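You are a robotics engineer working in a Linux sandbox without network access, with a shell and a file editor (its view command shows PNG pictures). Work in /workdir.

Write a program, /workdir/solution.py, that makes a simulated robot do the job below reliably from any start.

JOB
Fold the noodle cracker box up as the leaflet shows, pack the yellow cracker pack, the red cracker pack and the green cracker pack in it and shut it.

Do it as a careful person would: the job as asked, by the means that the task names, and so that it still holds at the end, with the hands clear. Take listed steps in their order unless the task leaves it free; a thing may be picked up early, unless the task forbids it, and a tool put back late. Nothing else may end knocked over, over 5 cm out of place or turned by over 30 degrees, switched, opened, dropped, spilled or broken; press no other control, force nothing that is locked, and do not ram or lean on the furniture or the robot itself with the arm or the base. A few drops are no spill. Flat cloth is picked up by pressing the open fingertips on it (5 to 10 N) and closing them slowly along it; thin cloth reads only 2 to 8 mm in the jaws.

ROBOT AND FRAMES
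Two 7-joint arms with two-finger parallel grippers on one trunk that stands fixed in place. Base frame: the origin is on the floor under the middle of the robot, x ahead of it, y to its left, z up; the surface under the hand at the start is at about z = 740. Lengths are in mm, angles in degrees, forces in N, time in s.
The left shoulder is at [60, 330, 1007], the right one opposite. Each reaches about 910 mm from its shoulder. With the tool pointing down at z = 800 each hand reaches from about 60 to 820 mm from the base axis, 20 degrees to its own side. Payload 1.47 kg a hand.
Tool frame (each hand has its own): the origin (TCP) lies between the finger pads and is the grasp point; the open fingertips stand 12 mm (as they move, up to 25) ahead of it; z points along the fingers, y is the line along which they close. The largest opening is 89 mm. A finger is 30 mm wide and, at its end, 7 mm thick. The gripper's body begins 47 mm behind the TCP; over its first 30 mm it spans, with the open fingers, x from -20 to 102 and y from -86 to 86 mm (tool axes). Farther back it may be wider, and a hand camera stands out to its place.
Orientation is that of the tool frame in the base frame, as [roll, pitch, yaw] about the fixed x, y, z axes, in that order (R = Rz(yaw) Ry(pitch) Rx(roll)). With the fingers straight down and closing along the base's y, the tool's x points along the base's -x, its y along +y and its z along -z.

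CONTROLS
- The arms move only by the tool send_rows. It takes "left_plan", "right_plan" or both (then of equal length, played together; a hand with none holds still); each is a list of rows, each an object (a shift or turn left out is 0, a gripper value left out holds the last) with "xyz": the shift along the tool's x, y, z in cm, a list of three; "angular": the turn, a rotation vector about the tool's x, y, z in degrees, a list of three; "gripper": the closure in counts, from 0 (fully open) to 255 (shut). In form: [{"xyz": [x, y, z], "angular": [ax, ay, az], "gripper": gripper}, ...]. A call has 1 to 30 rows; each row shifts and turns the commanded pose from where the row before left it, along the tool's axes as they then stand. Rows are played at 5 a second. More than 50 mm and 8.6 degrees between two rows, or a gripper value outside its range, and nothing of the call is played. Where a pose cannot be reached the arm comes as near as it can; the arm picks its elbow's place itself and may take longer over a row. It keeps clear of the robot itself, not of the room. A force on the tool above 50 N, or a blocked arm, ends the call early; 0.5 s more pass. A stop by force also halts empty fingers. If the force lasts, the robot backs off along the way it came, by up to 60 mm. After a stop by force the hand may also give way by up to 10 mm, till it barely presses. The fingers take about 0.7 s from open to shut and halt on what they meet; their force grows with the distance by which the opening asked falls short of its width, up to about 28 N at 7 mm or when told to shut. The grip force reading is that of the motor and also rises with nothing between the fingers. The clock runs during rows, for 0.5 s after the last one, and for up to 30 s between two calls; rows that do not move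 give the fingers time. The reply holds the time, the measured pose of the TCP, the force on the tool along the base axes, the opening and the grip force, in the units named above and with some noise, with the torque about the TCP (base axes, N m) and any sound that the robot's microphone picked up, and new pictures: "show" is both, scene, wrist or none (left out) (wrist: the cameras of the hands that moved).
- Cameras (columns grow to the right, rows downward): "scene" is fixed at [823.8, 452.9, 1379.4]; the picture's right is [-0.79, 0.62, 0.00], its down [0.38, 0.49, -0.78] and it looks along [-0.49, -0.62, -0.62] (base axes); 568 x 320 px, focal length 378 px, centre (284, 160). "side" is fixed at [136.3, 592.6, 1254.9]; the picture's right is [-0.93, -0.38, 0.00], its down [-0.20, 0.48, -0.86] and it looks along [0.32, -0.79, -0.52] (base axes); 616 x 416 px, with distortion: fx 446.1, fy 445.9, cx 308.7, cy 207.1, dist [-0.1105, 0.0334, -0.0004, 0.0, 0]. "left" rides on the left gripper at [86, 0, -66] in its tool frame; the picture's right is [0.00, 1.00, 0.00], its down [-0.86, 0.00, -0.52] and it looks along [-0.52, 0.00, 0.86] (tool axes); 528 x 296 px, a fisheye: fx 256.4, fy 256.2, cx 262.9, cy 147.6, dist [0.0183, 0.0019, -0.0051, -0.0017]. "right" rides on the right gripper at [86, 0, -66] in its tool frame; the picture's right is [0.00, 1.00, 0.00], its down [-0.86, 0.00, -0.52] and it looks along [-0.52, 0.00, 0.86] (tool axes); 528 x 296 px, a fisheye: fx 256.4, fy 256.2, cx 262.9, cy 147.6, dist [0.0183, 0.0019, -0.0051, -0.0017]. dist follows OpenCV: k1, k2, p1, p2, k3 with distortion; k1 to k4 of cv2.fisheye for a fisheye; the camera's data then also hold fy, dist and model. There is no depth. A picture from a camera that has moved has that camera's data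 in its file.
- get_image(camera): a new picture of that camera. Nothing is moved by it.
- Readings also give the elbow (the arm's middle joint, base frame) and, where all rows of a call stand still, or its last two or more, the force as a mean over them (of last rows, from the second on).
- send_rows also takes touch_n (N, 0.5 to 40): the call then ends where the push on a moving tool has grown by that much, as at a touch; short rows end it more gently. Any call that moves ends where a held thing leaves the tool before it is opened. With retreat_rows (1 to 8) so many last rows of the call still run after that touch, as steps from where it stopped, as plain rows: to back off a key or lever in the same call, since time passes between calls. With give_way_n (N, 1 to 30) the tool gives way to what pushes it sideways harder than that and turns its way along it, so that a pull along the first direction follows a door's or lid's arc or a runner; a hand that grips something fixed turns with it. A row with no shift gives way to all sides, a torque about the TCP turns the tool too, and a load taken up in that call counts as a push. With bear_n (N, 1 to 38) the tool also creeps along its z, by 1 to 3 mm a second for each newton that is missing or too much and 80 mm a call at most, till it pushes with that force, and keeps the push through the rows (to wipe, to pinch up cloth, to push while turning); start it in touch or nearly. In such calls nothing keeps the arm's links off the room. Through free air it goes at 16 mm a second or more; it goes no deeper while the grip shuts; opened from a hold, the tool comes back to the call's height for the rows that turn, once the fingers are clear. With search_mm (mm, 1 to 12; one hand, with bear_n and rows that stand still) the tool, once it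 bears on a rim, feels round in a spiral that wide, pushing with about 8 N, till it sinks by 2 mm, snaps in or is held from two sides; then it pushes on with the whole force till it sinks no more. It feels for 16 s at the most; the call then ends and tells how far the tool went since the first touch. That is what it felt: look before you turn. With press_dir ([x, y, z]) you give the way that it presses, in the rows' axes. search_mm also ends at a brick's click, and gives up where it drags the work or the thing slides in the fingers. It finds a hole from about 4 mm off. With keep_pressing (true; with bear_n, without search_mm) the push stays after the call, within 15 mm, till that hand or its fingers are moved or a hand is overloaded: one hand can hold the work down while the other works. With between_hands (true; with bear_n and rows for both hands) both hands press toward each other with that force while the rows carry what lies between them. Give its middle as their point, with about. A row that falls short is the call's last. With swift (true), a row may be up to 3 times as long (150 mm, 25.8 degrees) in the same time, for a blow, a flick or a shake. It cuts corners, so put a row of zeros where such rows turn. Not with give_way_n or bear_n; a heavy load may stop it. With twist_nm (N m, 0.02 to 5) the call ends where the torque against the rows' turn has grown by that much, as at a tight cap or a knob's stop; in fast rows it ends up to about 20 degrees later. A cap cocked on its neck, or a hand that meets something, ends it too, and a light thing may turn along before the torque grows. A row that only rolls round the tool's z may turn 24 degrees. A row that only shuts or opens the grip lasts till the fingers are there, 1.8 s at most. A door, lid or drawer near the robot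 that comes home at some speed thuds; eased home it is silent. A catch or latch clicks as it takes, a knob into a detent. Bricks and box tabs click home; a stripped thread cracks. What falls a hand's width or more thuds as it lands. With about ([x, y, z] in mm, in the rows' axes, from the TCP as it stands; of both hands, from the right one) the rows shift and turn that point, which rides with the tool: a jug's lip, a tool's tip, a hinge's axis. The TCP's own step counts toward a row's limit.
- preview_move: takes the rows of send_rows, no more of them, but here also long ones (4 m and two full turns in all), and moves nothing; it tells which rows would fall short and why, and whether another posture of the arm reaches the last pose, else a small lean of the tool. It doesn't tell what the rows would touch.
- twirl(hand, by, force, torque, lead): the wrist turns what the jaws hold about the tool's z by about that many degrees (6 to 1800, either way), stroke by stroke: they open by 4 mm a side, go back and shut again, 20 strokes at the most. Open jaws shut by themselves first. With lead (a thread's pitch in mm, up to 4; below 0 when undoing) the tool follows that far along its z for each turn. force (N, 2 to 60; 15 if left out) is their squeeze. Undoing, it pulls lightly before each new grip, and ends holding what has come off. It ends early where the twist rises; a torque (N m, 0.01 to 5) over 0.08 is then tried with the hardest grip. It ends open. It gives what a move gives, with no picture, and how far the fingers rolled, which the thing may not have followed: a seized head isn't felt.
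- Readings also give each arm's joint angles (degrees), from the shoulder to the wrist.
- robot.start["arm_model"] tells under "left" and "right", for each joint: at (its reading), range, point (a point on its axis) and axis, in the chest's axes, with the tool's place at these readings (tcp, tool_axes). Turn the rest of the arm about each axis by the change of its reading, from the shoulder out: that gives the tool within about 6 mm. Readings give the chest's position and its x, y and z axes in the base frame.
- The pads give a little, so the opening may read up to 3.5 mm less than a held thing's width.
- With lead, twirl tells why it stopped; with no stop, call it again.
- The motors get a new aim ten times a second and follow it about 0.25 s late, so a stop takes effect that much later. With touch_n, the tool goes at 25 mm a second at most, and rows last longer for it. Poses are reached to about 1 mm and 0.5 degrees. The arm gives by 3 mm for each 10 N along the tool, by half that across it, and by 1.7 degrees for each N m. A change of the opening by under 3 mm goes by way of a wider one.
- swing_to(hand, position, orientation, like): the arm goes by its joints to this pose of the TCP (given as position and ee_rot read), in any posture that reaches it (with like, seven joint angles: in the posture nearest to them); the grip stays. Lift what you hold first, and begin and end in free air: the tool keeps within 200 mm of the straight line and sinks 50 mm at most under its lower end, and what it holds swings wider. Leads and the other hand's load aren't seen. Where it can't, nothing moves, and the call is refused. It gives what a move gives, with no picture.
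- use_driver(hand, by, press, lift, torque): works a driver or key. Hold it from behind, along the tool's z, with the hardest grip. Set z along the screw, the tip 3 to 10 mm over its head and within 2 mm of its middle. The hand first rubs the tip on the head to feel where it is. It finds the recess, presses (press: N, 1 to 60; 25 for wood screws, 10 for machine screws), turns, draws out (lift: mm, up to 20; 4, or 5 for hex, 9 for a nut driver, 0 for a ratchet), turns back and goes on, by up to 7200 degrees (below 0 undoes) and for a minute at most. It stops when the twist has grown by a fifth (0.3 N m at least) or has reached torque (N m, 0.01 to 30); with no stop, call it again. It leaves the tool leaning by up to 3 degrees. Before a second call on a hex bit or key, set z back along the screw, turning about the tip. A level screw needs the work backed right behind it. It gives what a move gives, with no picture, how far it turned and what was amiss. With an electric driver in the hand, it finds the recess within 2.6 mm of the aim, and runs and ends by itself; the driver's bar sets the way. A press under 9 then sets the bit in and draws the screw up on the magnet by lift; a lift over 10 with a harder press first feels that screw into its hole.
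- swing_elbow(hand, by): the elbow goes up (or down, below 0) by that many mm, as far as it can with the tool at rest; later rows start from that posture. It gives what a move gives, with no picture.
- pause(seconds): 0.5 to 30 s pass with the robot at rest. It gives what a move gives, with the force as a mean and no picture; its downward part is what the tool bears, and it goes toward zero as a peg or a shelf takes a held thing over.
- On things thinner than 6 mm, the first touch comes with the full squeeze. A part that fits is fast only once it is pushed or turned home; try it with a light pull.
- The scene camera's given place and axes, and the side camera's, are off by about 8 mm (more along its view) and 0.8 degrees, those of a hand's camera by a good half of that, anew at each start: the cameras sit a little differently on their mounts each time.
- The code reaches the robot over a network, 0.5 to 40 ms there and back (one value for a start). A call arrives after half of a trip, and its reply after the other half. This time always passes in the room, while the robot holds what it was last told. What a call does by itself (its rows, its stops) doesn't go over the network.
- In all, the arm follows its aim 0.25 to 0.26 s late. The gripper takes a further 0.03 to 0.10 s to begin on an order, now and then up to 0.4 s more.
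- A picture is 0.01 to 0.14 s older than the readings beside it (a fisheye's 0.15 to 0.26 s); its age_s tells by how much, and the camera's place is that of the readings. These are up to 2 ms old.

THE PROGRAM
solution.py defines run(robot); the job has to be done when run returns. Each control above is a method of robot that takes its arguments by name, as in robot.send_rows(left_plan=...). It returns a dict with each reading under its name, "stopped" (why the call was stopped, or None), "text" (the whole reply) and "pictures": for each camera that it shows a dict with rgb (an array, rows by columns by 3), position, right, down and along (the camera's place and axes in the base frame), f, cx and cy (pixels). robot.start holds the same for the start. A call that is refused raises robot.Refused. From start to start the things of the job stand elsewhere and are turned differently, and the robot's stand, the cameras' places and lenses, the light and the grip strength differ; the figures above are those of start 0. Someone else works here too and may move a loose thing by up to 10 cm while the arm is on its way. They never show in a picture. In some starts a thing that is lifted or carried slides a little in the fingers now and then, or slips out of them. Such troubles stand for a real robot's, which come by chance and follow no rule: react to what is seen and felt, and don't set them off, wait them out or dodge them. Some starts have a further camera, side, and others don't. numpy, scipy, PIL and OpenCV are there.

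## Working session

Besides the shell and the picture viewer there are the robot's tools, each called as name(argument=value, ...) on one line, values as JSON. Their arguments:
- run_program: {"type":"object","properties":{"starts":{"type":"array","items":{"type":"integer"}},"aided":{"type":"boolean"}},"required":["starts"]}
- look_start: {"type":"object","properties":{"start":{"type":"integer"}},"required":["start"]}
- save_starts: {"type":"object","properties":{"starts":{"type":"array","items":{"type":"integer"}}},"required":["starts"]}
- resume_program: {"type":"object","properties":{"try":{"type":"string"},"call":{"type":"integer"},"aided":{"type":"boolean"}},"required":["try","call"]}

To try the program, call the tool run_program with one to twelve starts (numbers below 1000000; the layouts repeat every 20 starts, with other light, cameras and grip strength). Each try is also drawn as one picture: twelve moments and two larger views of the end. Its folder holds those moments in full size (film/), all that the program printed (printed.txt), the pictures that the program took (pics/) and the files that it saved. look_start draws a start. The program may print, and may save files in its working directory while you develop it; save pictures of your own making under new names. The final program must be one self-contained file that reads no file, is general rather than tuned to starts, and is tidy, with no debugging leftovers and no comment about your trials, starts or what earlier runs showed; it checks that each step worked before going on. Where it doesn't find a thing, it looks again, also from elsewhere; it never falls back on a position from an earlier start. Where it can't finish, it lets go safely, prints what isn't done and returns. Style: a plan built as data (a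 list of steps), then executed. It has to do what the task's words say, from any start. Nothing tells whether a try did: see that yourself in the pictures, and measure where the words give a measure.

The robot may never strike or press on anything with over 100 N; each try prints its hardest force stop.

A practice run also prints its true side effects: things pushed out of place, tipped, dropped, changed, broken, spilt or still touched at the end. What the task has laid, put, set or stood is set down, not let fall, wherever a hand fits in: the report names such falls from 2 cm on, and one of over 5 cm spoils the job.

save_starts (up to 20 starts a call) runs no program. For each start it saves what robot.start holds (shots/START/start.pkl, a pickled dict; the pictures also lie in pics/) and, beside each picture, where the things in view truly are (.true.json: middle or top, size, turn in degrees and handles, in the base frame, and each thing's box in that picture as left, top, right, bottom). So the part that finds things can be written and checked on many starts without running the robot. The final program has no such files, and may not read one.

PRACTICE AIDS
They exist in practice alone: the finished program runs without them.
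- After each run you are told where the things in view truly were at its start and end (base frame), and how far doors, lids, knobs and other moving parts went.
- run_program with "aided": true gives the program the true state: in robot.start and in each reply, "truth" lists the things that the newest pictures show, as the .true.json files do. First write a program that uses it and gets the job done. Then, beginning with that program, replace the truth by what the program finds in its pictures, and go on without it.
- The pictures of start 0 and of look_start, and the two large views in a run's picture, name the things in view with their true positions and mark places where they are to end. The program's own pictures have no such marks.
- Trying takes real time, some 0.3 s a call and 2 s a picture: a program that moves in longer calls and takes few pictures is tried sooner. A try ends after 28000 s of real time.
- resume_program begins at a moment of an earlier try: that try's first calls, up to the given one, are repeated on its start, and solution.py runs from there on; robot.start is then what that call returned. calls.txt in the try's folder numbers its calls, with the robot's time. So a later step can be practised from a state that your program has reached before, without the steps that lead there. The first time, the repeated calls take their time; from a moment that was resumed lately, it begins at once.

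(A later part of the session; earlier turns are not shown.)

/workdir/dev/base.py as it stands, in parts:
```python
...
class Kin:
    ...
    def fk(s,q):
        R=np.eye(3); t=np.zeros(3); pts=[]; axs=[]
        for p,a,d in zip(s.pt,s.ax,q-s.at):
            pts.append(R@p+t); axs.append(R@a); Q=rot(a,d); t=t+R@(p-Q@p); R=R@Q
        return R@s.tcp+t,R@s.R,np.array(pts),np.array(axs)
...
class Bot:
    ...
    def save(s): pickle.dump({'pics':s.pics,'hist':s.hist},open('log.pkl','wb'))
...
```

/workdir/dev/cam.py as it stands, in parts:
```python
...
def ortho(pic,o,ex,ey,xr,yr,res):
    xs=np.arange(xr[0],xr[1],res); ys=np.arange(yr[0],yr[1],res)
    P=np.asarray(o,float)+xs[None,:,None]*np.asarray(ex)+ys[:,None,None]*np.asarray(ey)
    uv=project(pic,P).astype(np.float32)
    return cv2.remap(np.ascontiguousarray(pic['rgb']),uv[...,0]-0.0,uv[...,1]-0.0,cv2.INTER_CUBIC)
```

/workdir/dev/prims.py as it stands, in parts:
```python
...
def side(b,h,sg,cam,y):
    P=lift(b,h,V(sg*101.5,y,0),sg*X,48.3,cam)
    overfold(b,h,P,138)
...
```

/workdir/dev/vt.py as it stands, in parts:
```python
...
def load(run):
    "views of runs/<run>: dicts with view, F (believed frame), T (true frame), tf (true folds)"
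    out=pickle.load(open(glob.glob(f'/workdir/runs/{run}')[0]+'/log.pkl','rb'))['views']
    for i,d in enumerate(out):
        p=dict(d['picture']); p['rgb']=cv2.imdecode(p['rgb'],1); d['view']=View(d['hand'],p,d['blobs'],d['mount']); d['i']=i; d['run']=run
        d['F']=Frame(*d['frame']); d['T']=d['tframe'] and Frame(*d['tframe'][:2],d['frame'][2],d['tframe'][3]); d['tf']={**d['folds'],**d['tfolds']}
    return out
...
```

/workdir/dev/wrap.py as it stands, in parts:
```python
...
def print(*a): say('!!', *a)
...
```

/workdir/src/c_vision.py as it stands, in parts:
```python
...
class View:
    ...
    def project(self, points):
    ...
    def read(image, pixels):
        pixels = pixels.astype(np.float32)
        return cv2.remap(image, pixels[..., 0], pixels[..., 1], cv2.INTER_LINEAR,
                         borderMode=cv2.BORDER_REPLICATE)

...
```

```bash
cd /workdir; python3 - <<'E'
import pickle,numpy as np
np.set_printoptions(suppress=True,precision=0,linewidth=200)
for s in (18,8,1):
    S=pickle.load(open(f'runs/049_start{s}/log.pkl','rb'))['states']
    print(s)
    for k,v in S.items(): print('  ',k,np.array(v['q']),np.array(v['aim']['right'][0]))
E
cat dev/dry.py; grep -n "raise_back" -B6 -A3 runs/049_start8/log.txt | cut -c1-150 | sed -n 1,24p
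```

```text
18
   0 [-66. -21.  50. 122.  16.  72. 156.] [ 466. -398.  999.]
   1 [  30.  -42.   -0.  135.    0.   87. -151.] [ 290. -201. 1049.]
   2 [  2. -25.  -6. 143.  -3.  62. -97.] [ 396. -359.  928.]
   3 [-29. -16.   4. 142.   1.  53.  59.] [ 392. -491.  890.]
   100 [ 11. -47.  24. 173.  21.  49. 101.] [ 273. -213.  836.]
8
   0 [  62.  -12.  -32.  118.   -6.   72. -148.] [ 442. -136. 1014.]
   1 [  29.  -42.    0.  134.    0.   88. -150.] [ 291. -200. 1050.]
   2 [ 18. -25.  -8. 143.  -4.  62. -83.] [ 395. -283.  929.]
   3 [-16. -22.   2. 148.   1.  54.  69.] [ 390. -416.  890.]
   4 [  7. -39.  36. 160.  25.  56. 106.] [ 268. -143.  866.]
   5 [ 10.  -4.  26. 167.  39.   5.  82.] [ 349. -173.  744.]
   6 [ -4.   6.  17. 150.  25.  24.  74.] [ 417. -215.  745.]
   7 [ -4.   6.  17. 150.  25.  24.  74.] [ 417. -215.  745.]
   8 [ -4.   6.  17. 150.  24.  24.  74.] [ 417. -215.  745.]
   9 [ -4.   6.  17. 150.  24.  24.  74.] [ 417. -215.  745.]
   10 [ 24. -31. -15. 161. -10.  51. -80.] [ 334. -286.  850.]
   11 [-16. -16.   3. 143.   0.  54.  69.] [ 413. -415.  889.]
   12 [  8. -41.   9. 166.   8.  56.   5.] [ 298. -258.  864.]
   13 [ 25.  -3. -13. 135.  -1.  48.   7.] [ 468. -242.  865.]
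   14 [ 12.   6.  -9. 124.   1.  50.  88.] [ 531. -305.  866.]
   15 [  7. -46.  -7. 168.  -6.  57.  90.] [ 295. -327.  865.]
   16 [ 22. -14. -37. 143. -11.  48. -12.] [ 421. -432.  865.]
   100 [ 38. -56. -70. 158. -30.  63. -91.] [ 307. -367.  839.]
1
   0 [  84.  -25.  -49.  114.  -19.   84. -140.] [ 429. -173. 1065.]
   1 [  29.  -42.    0.  135.    0.   88. -151.] [ 290. -200. 1051.]
   2 [  29.  -42.    0.  135.    0.   88. -151.] [ 290. -200. 1051.]
   3 [-35. -20.  12. 146.   5.  54.  61.] [ 381. -463.  890.]
   4 [  7. -44.  29. 164.  23.  59. 101.] [ 268. -186.  865.]
   5 [ 16.  -7.  12. 170.  46.   6.  68.] [ 348. -222.  744.]
   6 [ -5.   4.  11. 151.  25.  26.  66.] [ 414. -269.  745.]
   7 [ -5.   4.  11. 151.  25.  26.  66.] [ 414. -269.  745.]
   8 [ -5.   4.  11. 151.  24.  26.  66.] [ 414. -269.  745.]
   9 [ -5.   4.  11. 151.  25.  26.  66.] [ 414. -269.  745.]
   100 [ 31. -32.  19. 169. -20.  30. -31.] [ 312. -138.  838.]
import sys,glob,pickle,json,os,traceback
os.chdir('/tmp')
B={}; exec(open('/workdir/dev/base.py').read(),B)
exec('\n'.join(open(f).read() for f in sorted(glob.glob('/workdir/src/*.py'))))
np.set_printoptions(suppress=True,precision=0,linewidth=200)
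S=int(sys.argv[1]); st=pickle.load(open(f'/workdir/shots/{S}/start.pkl','rb'))
T={}
for f in glob.glob(f'/workdir/shots/{S}/pics/*.true.json'):
    d=json.load(open(f)); d=d if isinstance(d,list) else d.get('things',d)
    for t in d: T[t['name']]=t
class Fake:
    class Refused(Exception): pass
    def __init__(s):
        s.start=st; s.p={h:vec(*st[h+'_position']) for h in HANDS}; s.R={h:B['Rrpy'](st[h+'_ee_rot']) for h in HANDS}; s.w={h:88.6 for h in HANDS}; s.t=0; s.press=set(); s.n=0; s.pics=0
        s.kin={h:B['Kin'](st['arm_model'][h],vec(*st['chest position'])) for h in HANDS}; s.said=set(); s.goal=''; s.rr={}
    def rep(s):
        s.n+=1; r={'stopped':None,'clock':s.t,'heard':'click'}
        for h in HANDS:
            r.update({h+'_position':list(s.p[h]),h+'_ee_rot':B['rpy'](s.R[h]),h+'_grip_width':s.w[h],h+'_wrist_force':[0,0,10]})
            if h in s.press: r[h+'_still pressing with']=24
        return r
    def chk(s,h):
        q,e=s.kin[h].ik(s.p[h],s.R[h]); rng=s.kin[h].rng; m=np.minimum(q-rng[:,0],rng[:,1]-q); key=(s.goal,h)
        r=np.linalg.norm(s.kin[h].fk(q)[2][5]-s.kin[h].pt[0]); s.rr.setdefault(h,[]).append(r)
        if (e>1 or m.min()<4) and key not in s.said: s.said.add(key); print('   IK',s.goal,h,s.p[h],'err',round(e,1),q)
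        w={k:s.p[k]-s.R[k][:,2]*200 for k in HANDS}; d=np.linalg.norm(w['left']-w['right'])
        if d<138 and (s.goal,'d') not in s.said: s.said.add((s.goal,'d')); print('   close',s.goal,round(d))
    def send_rows(s,left_plan=None,right_plan=None,**kw):
        for h,pl in (('left',left_plan),('right',right_plan)):
            if pl is None: continue
            assert 1<=len(pl)<=30; s.press.discard(h); json.dumps(pl)
            for i,r in enumerate(pl):
                x=vec(*r.get('xyz',(0,0,0)))*10; a=vec(*r.get('angular',(0,0,0))); assert np.linalg.norm(x)<=50 and np.linalg.norm(a)<=8.6,(x,a)
                s.p[h]=s.p[h]+s.R[h]@x; s.R[h]=s.R[h]@turn(a)
                if 'gripper' in r: s.w[h]=52 if r['gripper']==128 else 88.7-0.348*r['gripper']
                if i%4==3 or i==len(pl)-1: s.chk(h)
            if kw.get('keep_pressing'): s.press.add(h)
        s.t+=0.5+0.2*len(left_plan or right_plan); return s.rep()
    def swing_to(s,hand,position,orientation,like): s.p[hand]=vec(*position); s.R[hand]=B['Rrpy'](orientation); return s.rep()
    def pause(s,seconds): s.t+=seconds; return s.rep()
    def get_image(s,camera): s.pics+=1; return {'pictures':{camera:st['pictures'][camera]}}
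R=Fake(); J=[]
def check(c,m):
    if not c: print('      (check)',m)
b=T['noodle cracker box']
search_box=lambda v,f,*a:Frame(*b['centre'][:2],740,b['yaw']%360-180)
fit_box=lambda v,f,folds,*a:Fit(f,folds,np.zeros(9),1,200)
def measure_box(v,f,folds,loose,unsure):
    folds=dict(folds)
    if 'pry' in J: J.remove('pry')
    return Fit(f,folds,np.zeros(3+len(loose)),1,200)
_pry=Hinge.pry
def pry(s): _pry(s); J.append('pry')
Hinge.pry=pry; Hinge.push=lambda s:15
def find_pack(v,c,m,r):
    t=T.get(c+' cracker pack'); return job.packs.get(c) or Frame(*t['centre'][:2],740,t['yaw'])
fit_pack=lambda v,c,f:(f,1)
job=Job(R)
for goal,act,*a in PLAN:
    R.goal=goal[:28]; t=R.t; act(job,*a)
    x={h:(round(min(v)),round(max(v))) for h,v in R.rr.items() if min(v)<160 or max(v)>630}; R.rr={}
    if x: print(f'{R.t-t:5.0f}s',goal,x)
print(S,'time',round(R.t),'calls',R.n,'pics',R.pics)
419-408  579 find_box:895     L[ 84.9 109.9 135.7] F[0.3 0.2 0. ] w30 box[-1.9  1.4]1 WT=77 NBE?86 FBE?87 NW=49 FWG=51 FL=99
420-  V44 l share 0.91 n216 0.1s doubt[0.2 0.4 0.1] err[-0.1 -0.2]-0.5 FBE85 FWG50(51) FL95(99) NBE87 NW49(49)
421-410  581 pinch_front:978  L[54.6 83.2 60.6] F[-0.4  0.5  0.7] w29 box[0.1 0.2]0 WT=77 NBE?86 FBE=87 NW=49 FWG?51 FL=99
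422-411  582 pinch_front:978  L[54.9 82.1 62.9] F[ 0.2 -0.1  0.6] w29 box[0.1 0.2]0 WT=77 NBE?86 FBE=87 NW=49 FWG?51 FL=99
423-412  584 pinch_front:979  L[54.4 82.2 18.2] F[-0.3 -0.1 -0.9] w29 box[0.1 0.2]0 WT=77 NBE?86 FBE=87 NW=49 FWG?51 FL=99
424-413  586 pinch_front:980  L[55.3 82.8 18. ] F[0.1 0.2 0.1] w10 box[ 0.  -0.8]0 WT=77 NBE?86 FBE=87 NW=49 FWG?51 FL=99
425:414  588 raise_back_:1260 R[-105.4 -220.6  129.6] F[ 0.8  0.2 -0.8] w70 box[ 0.  -0.8]0 WT=77 NBE?86 FBE=87 NW=49 FWG?51 FL=99
426-415  592 find_box:895     R[-104.2 -200.   130. ] F[ 0.2 -0.4  0. ] w70 box[ 0.  -0.8]0 WT=77 NBE=86 FBE=87 NW=49 FWG?51 FL?99
427-  V45 r share 0.93 n113 0.1s doubt[0.8 0.5 0.2] err[ 1.9 -0.3]-0.7 FL97 NW48(49)
428:417  594 raise_back_:1269 R[-105.6 -247.7   89.3] F[ 0.6 -0.8  0.7] w70 box[-1.9  0.2]1 WT=77 NBE?86 FBE=87 NW=49 FWG?51 FL=99 STOP row 5 (right h
429-!! Could not raise the back wall and the lid: stopped in row 5 (right hand): the arm was blocked (forearm on something outside); the commanded pos
430-418  595 let_go:943       L[52.5 83.4 18.9] F[-0.2  0.1  0.3] w28 box[-1.9  0.2]1 WT=75 NBE?86 FBE=87 NW=49 FWG?51 FL=99
431-419  596 let_go:945       L[ 52.2  84.1 100.6] F[-0.1 -0.4 -0.1] w28 box[-1.9  0.2]1 WT=75 NBE=86 FBE=87 NW=49 FWG?51 FL=99
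--
437-425  607 find_box:895     L[ 84.9 109.7 134.2] F[ 0.  -0.7 -0.8] w30 box[-0.  -0.1]1 WT=75 NBE?86 FBE?87 NW=49 FWG=51 FL=99
438-  V47 l share 0.90 n220 0.1s doubt[0.2 0.4 0.1] err[-0.3  0.8]-0.4 FBE87 FWG50(51) FL98(99) NBE87 NW46(49)
439-427  608 pinch_front:978  L[54.4 82.8 61.7] F[ 0.3 -0.6  0.6] w29 box[ 0.3 -0.8]0 WT=75 NBE?86 FBE=87 NW=49 FWG?51 FL=99
440-428  609 pinch_front:978  L[55.1 83.2 62.2] F[ 0.1  0.3 -0.5] w29 box[ 0.3 -0.8]0 WT=75 NBE?86 FBE=87 NW=49 FWG?51 FL=99
441-429  612 pinch_front:979  L[55.3 83.  17.5] F[0.  0.1 0.2] w29 box[ 0.3 -0.8]0 WT=75 NBE?86 FBE=87 NW=49 FWG?51 FL=99
442-430  613 pinch_front:980  L[55.4 83.  17.3] F[ 0.2  0.1 -0.1] w9 box[-0.7 -0.7]-1 WT=75 NBE?86 FBE=87 NW=49 FWG?51 FL=99
443:431  616 raise_back_:1260 R[-105.2 -220.8  130. ] F[-0.3  0.7 -0.2] w70 box[-0.7 -0.7]-1 WT=75 NBE?86 FBE=87 NW=49 FWG?51 FL=99
444-432  619 find_box:895     R[-104.2 -199.   129.4] F[-0.2  0.2  0.8] w70 box[-0.7 -0.7]-1 WT=75 NBE=86 FBE=87 NW=49 FWG?51 FL?99
445-  V48 r share 0.93 n111 0.1s doubt[0.8 0.6 0.2] err[2.1 0.3]0.0 FL98 NW48(49)
446:434  621 raise_back_:1269 R[-106.6 -250.4   88.6] F[0.7 0.5 1.3] w70 box[-3.1 -0.3]-0 WT=75 NBE?86 FBE=87 NW=49 FWG?51 FL=99 STOP row 5 (right han
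```

```bash
cd /workdir; python3 - <<'E'
from PIL import Image
import glob
a=sorted(glob.glob('runs/049_start18/film/*'))[-1]; b=sorted(glob.glob('runs/049_start8/film/*'))[-2:]
ims=[Image.open(f).convert('RGB') for f in [a]+b]; print([i.size for i in ims],b)
W=sum(i.width for i in ims[:2]); o=Image.new('RGB',(W,ims[0].height*2))
o.paste(ims[0],(0,0)); o.paste(ims[1],(ims[0].width,0)); o.paste(ims[2],(0,ims[0].height))
import os
f=glob.glob('shots/18/pics/*side.png')
if f: o.paste(Image.open(f[0]).convert('RGB').resize((474,320)),(ims[0].width,ims[0].height))
o.save('pics/v.png')
E
```

```text
[(640, 400), (640, 400), (640, 400)] ['runs/049_start8/film/10_509s.png', 'runs/049_start8/film/11_624s.png']
```

View /workdir/pics/v.png

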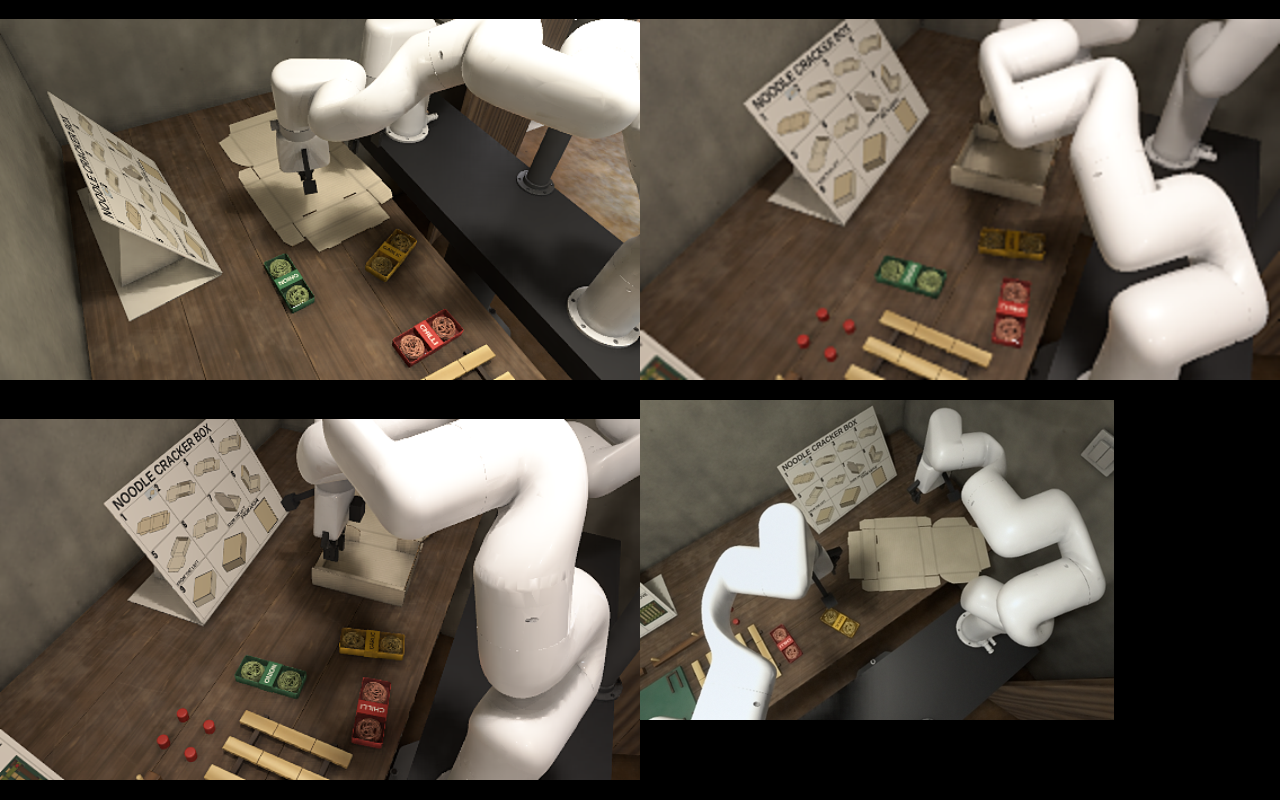

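```bash
cd /workdir; grep -n "class Kin" -A45 dev/base.py; python3 - <<'E'
from PIL import Image
import glob
fs=[glob.glob(f'shots/{s}/pics/*side.png') for s in range(20)]
print([s for s,f in enumerate(fs) if f])
sel=[s for s,f in enumerate(fs) if f]
sel=[s for s in (18,8) if s in sel]+[s for s in sel if s not in (18,8)]
o=Image.new('RGB',(1848,832))
for i,s in enumerate(sel[:4]): o.paste(Image.open(fs[s][0]).convert('RGB'),(i%3*616,i//3*416)); print(s)
for i,s in enumerate((18,8)): o.paste(Image.open(glob.glob(f'shots/{s}/pics/*scene.png')[0]).convert('RGB'),(616+i*616,416))
o.resize((1386,624)).save('pics/v.png')
E
```

```text
32:class Kin:
33-    def __init__(s,m,chest):
34-        s.at=V(*m['at']); s.pt=np.array(m['point'])+chest; s.ax=np.array(m['axis']); s.rng=np.array(m['range'])
35-        s.tcp=V(*m['tcp'])+chest; s.R=np.array(m['tool_axes']).T
36-    def fk(s,q):
37-        R=np.eye(3); t=np.zeros(3); pts=[]; axs=[]
38-        for p,a,d in zip(s.pt,s.ax,q-s.at):
39-            pts.append(R@p+t); axs.append(R@a); Q=rot(a,d); t=t+R@(p-Q@p); R=R@Q
40-        return R@s.tcp+t,R@s.R,np.array(pts),np.array(axs)
41-    def ik(s,p,R,j3=0,q=None):
42-        if q is None:
43-            q=V(0,10,j3,110,0,70,0); d=(p-R[:,2]*247-s.pt[0]); q[0]=np.degrees(np.arctan2(d[1],d[0]))*np.sign(s.ax[0][2])-j3
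44-            R0=s.fk(q)[1]; q[6]=((split(R)[0]-split(R0)[0]+180)%360-180)*np.sign(s.ax[6][2])
45-        q=q.copy()
46-        for i in range(60):
47-            t,Rq,pts,axs=s.fk(q); e=np.r_[p-t,rv(R@Rq.T)*300]
48-            if np.linalg.norm(e)<0.05: break
49-            J=np.hstack([np.cross(axs,t-pts),axs*300]).T; J[:,2]=0
50-            dq=np.degrees(J.T@np.linalg.solve(J@J.T+100*np.eye(6),e)); q+=dq*min(1,15/abs(dq).max())
51-            q[6]=(q[6]+180)%360-180; q[:6]=np.clip(q[:6],s.rng[:6,0],s.rng[:6,1])
52-        return q,float(np.linalg.norm(e))
53-class Bot:
54-    def __init__(s, robot):
55-        s.r=robot; s.n=0; s.both=False; s.truth={}; s.pics=[]; s.hist=[]
56-        s.o=V(0,0,740); s.B=np.eye(3); s.w={}
57-        s.take(robot.start)
58-        st=robot.start if 'arm_model' in robot.start else pickle.load(open('/workdir/shots/2/start.pkl','rb'))
59-        s.kin={h:Kin(st['arm_model'][h],V(*st['chest position'])) for h in HANDS}
60-        s.cp={h:s.p[h].copy() for h in HANDS}; s.cR={h:s.R[h].copy() for h in HANDS}
61-        s.cw={h:s.w[h] for h in HANDS}
62-    def take(s, rep):
63-        for t in rep.get('truth',[]): s.truth[t['name'].replace('noodle cracker ','').replace('box ','')]=t
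64-        s.fresh={t['name'].replace('noodle cracker ','').replace('box ','') for t in rep.get('truth',[])}
65-        if 'left_position' not in rep: return
66-        s.last=rep
67-        s.p={h:V(*rep[h+'_position']) for h in HANDS}
68-        s.R={h:Rrpy(rep[h+'_ee_rot']) for h in HANDS}
69-        s.w={h:rep[h+'_grip_width'] for h in HANDS}
70-        s.F={h:V(*rep.get(h+'_mean force',rep[h+'_wrist_force'])) for h in HANDS}
71-    def frame(s,x,y,a): s.o=V(x,y,740); s.B=RZ(a)
72-    def true_frame(s):
73-        t=s.truth['box']; s.frame(t['centre'][0],t['centre'][1],(t['yaw']%360)-180)
74-    def tip(s,h): return s.B.T@(s.p[h]+s.R[h][:,2]*tipz(s.w[h])-s.o)
75-    def ctip(s,h): return s.B.T@(s.cp[h]+s.cR[h][:,2]*tipz(s.cw[h])-s.o)
76-    def ang(s,n): return s.truth.get(n,{}).get('now')
77-    def show(s,tag,hands=HANDS):
[0, 1, 2, 3, 4, 5, 6, 7, 8, 9, 10, 11, 12, 13, 14, 15, 16, 17, 18, 19]
18
8
0
1
```

View /workdir/pics/v.png

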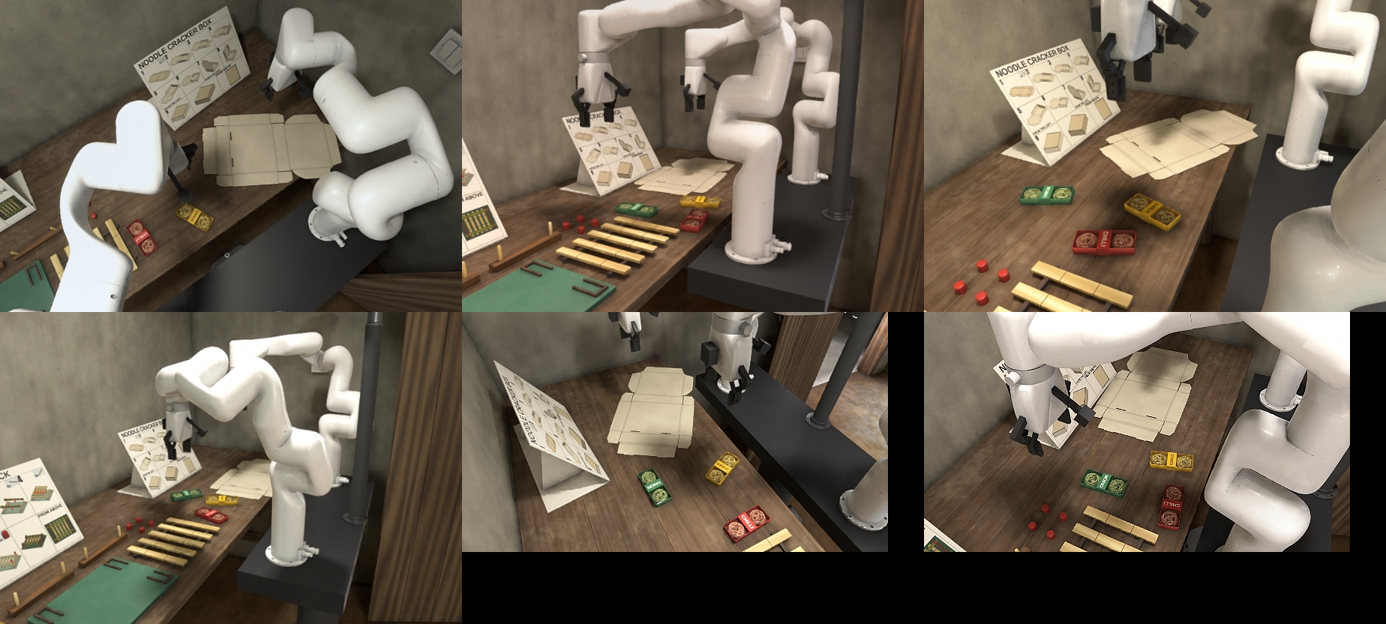

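```bash
cd /workdir; cat dev/cam.py | head -40; python3 - <<'E'
import pickle,numpy as np
B={}; exec(open('/workdir/dev/base.py').read(),B)
np.set_printoptions(suppress=True,precision=0,linewidth=200)
for s in (18,8,1,13,16):
    st=pickle.load(open(f'shots/{s}/start.pkl','rb')); K=B['Kin'](st['arm_model']['right'],np.array(st['chest position']))
    S=pickle.load(open(f'runs/049_start{s}/log.pkl','rb'))['states']
    print(s,'start elbow',st['right_elbow'],K.fk(K.at)[2][3], 'left',st['left_elbow'])
    for k,v in S.items():
        p=K.fk(np.array(v['q']))[2]
        if p[3][0]<-40: print('  ',k,np.array(v['q']),p[2],p[3],p[4])
E
python3 - <<'E'
from PIL import Image
import glob
o=Image.new('RGB',(1232,832))
o.paste(Image.open(glob.glob('/workdir/shots/1/pics/*side.png')[0]).convert('RGB'),(0,0))
o.paste(Image.open(glob.glob('/workdir/shots/18/pics/*side.png')[0]).convert('RGB'),(616,0))
o.paste(Image.open(glob.glob('/workdir/shots/18/pics/*scene.png')[0]).convert('RGB'),(0,416))
o.paste(Image.open(glob.glob('/workdir/shots/8/pics/*side.png')[0]).convert('RGB'),(616,416))
o=o.point(lambda v:int(255*(v/255)**0.6)); o.save('/workdir/pics/v.png')
E
```

```text
import numpy as np, cv2
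def project(pic, P):
    P=np.asarray(P,float); d=P-np.asarray(pic['position'])
    x=d@np.asarray(pic['right']); y=d@np.asarray(pic['down']); z=d@np.asarray(pic['along'])
    f=pic['f']; fy=pic.get('fy',f); m=pic.get('model'); k=pic.get('dist')
    if m=='fisheye':
        r=np.hypot(x,y)+1e-9; t=np.arctan2(r,z); t2=t*t
        td=t*(1+t2*(k[0]+t2*(k[1]+t2*(k[2]+t2*k[3]))))
        td=np.where(t>1.35,10,td)
        a=x/r*td; b=y/r*td
    else:
        z=np.where(z>1,z,1e-3); a=x/z; b=y/z
        if m=='radial':
            r2=a*a+b*b; s=1+r2*(k[0]+r2*(k[1]+r2*k[4]))
            a,b=a*s+2*k[2]*a*b+k[3]*(r2+2*a*a), b*s+k[2]*(r2+2*b*b)+2*k[3]*a*b
    return np.stack([f*a+pic['cx'],fy*b+pic['cy']],-1)
def ortho(pic,o,ex,ey,xr,yr,res):
    xs=np.arange(xr[0],xr[1],res); ys=np.arange(yr[0],yr[1],res)
    P=np.asarray(o,float)+xs[None,:,None]*np.asarray(ex)+ys[:,None,None]*np.asarray(ey)
    uv=project(pic,P).astype(np.float32)
    return cv2.remap(np.ascontiguousarray(pic['rgb']),uv[...,0]-0.0,uv[...,1]-0.0,cv2.INTER_CUBIC)
18 start elbow [68.6, -248.4, 1291.5] [  68. -248. 1293.] left [74.5, 312.0, 1304.9]
   1 [  30.  -42.   -0.  135.    0.   87. -151.] [-111. -427. 1224.] [ -77. -408. 1260.] [ 225. -239. 1321.]
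   100 [ 11. -47.  24. 173.  21.  49. 101.] [-149. -371. 1208.] [-121. -344. 1243.] [ 180. -236. 1097.]
8 start elbow [76.5, -353.2, 1302.1] [  78. -356. 1303.] left [83.4, 238.0, 1292.2]
   1 [  29.  -42.    0.  134.    0.   88. -150.] [-110. -425. 1226.] [ -76. -405. 1261.] [ 226. -236. 1322.]
   4 [  7. -39.  36. 160.  25.  56. 106.] [-121. -353. 1236.] [ -92. -319. 1263.] [ 197. -170. 1131.]
   12 [  8. -41.   9. 166.   8.  56.   5.] [-132. -356. 1227.] [ -94. -342. 1261.] [ 224. -273. 1132.]
   15 [  7. -46.  -7. 168.  -6.  57.  90.] [-147. -356. 1212.] [-110. -358. 1250.] [ 219. -335. 1130.]
   100 [ 38. -56. -70. 158. -30.  63. -91.] [-129. -480. 1173.] [ -91. -512. 1188.] [ 242. -485. 1080.]
1 start elbow [89.1, -426.5, 1287.9] [  89. -428. 1287.] left [143.9, 467.5, 1257.5]
   1 [  29.  -42.    0.  135.    0.   88. -151.] [-112. -426. 1225.] [ -78. -407. 1260.] [ 224. -238. 1322.]
   2 [  29.  -42.    0.  135.    0.   88. -151.] [-112. -426. 1225.] [ -78. -407. 1260.] [ 224. -238. 1322.]
   4 [  7. -44.  29. 164.  23.  59. 101.] [-143. -354. 1217.] [-113. -325. 1249.] [ 195. -207. 1131.]
   100 [ 31. -32.  19. 169. -20.  30. -31.] [ -73. -409. 1256.] [ -45. -372. 1283.] [ 174. -189. 1079.]
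13 start elbow [70.5, -473.3, 1267.8] [  71. -472. 1268.] left [42.2, 353.4, 1304.0]
   1 [  29.  -42.    0.  135.    0.   87. -151.] [-111. -426. 1224.] [ -77. -407. 1260.] [ 224. -237. 1321.]
   4 [  8. -46.  27. 165.  22.  59. 102.] [-147. -360. 1212.] [-118. -332. 1245.] [ 192. -213. 1131.]
   100 [ 33. -41.  15. 174. -14.  35. -39.] [-102. -436. 1227.] [ -78. -404. 1260.] [ 158. -216. 1081.]
16 start elbow [191.8, -491.3, 1219.9] [ 188. -494. 1220.] left [39.7, 361.6, 1302.5]
   1 [  29.  -42.    0.  134.    0.   88. -151.] [-111. -425. 1225.] [ -77. -406. 1260.] [ 224. -238. 1322.]
   4 [  6. -43.  31. 163.  24.  58. 101.] [-140. -349. 1220.] [-110. -319. 1251.] [ 198. -201. 1131.]
   100 [ 18. -39.  21. 170. -10.  32. -17.] [-114. -387. 1235.] [ -84. -357. 1266.] [ 187. -218. 1092.]
```

View /workdir/pics/v.png

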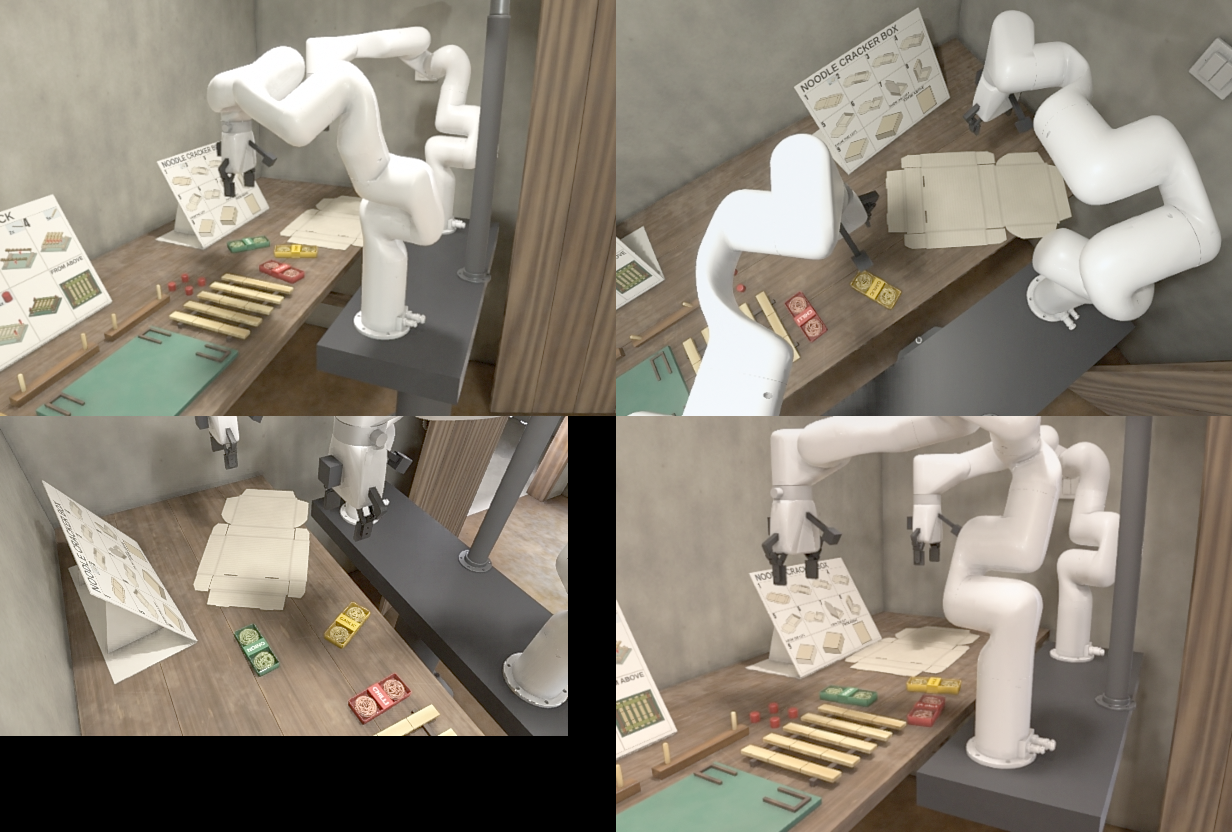

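```bash
cd /workdir; python3 - <<'E'
import pickle,numpy as np,sys,cv2
sys.path.insert(0,'dev'); from cam import *
from scipy.optimize import least_squares
np.set_printoptions(suppress=True,precision=0,linewidth=200)
def ray(pic,u,v):
    p=np.array(pic['position']); A=np.array([pic[k] for k in('right','down','along')])
    r=least_squares(lambda ab:project(pic,p+np.r_[ab,1]@A*1000)-(u,v),[0,0]); return p,np.r_[r.x,1]@A
def at(pic,u,v,z): p,d=ray(pic,u,v); return p+d*(z-p[2])/d[2]
P=lambda s,c:pickle.load(open(f'shots/{s}/start.pkl','rb'))['pictures'][c]
print('1 side floor corner',at(P(1,'side'),491,411,0),at(P(1,'side'),612,414,0), 'wall foot', at(P(1,'side'),480,365,0))
print('1 table corner',at(P(1,'side'),257,183,740))
print('18 side',at(P(18,'side'),454,370,0),P(18,'side')['position'])
for uv in((433,0),(403,88),(506,0),(462,118)):
    p,d=ray(P(18,'scene'),*uv); print(uv,[ (p+d*(x-p[0])/d[0]) for x in (-150,-200,-250)])
for uv in((454,370),(615,362),(525,415)):
    p,d=ray(P(18,'side'),*uv); print(uv,[ (p+d*(x-p[0])/d[0]) for x in (-150,-200,-250)])
print('18 table corner',at(P(18,'scene'),260,61,740),at(P(18,'scene'),78,118,740))
# top views at table height of all layouts
ims=[]
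for s in range(20):
    t=[]
    for c in ('scene','side'):
        t.append(ortho(P(s,c),(0,0,0),(1,0,0),(0,-1,0),(-700,100),(0,1000),5))
    im=np.hstack(t); im=(255*(im/255)**0.6).astype(np.uint8).copy(); cv2.putText(im,str(s),(2,14),0,.5,(255,0,0),1)
    for k in (0,160): cv2.line(im,(k+100,0),(k+100,200),(0,255,0),1)
    ims.append(im)
cv2.imwrite('pics/v.png',np.vstack([np.hstack(ims[i:i+5]) for i in range(0,20,5)])[...,::-1])
E
```

```text
1 side floor corner [-225. -368.    0.] [-669. -520.    0.] wall foot [-151. -650.    0.]
1 table corner [ 853. -518.  740.]
18 side [-277. -455.    0.] [ 111.   42. 1761.]
(433, 0) [array([-150., -332., 1033.]), array([-200., -377., 1007.]), array([-250., -422.,  980.])]
(403, 88) [array([-150., -358.,  718.]), array([-200., -405.,  674.]), array([-250., -452.,  629.])]
(506, 0) [array([-150., -116., 1113.]), array([-200., -149., 1091.]), array([-250., -182., 1070.])]
(462, 118) [array([-150., -104.,  768.]), array([-200., -137.,  726.]), array([-250., -169.,  685.])]
(454, 370) [array([-150., -292.,  575.]), array([-200., -356.,  349.]), array([-250., -421.,  122.])]
(615, 362) [array([-150., -316., 1198.]), array([-200., -384., 1091.]), array([-250., -453.,  983.])]
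(525, 415) [array([-150., -187., 1115.]), array([-200., -230.,  991.]), array([-250., -274.,  868.])]
18 table corner [ 233. -709.  740.] [ 869. -659.  740.]
```

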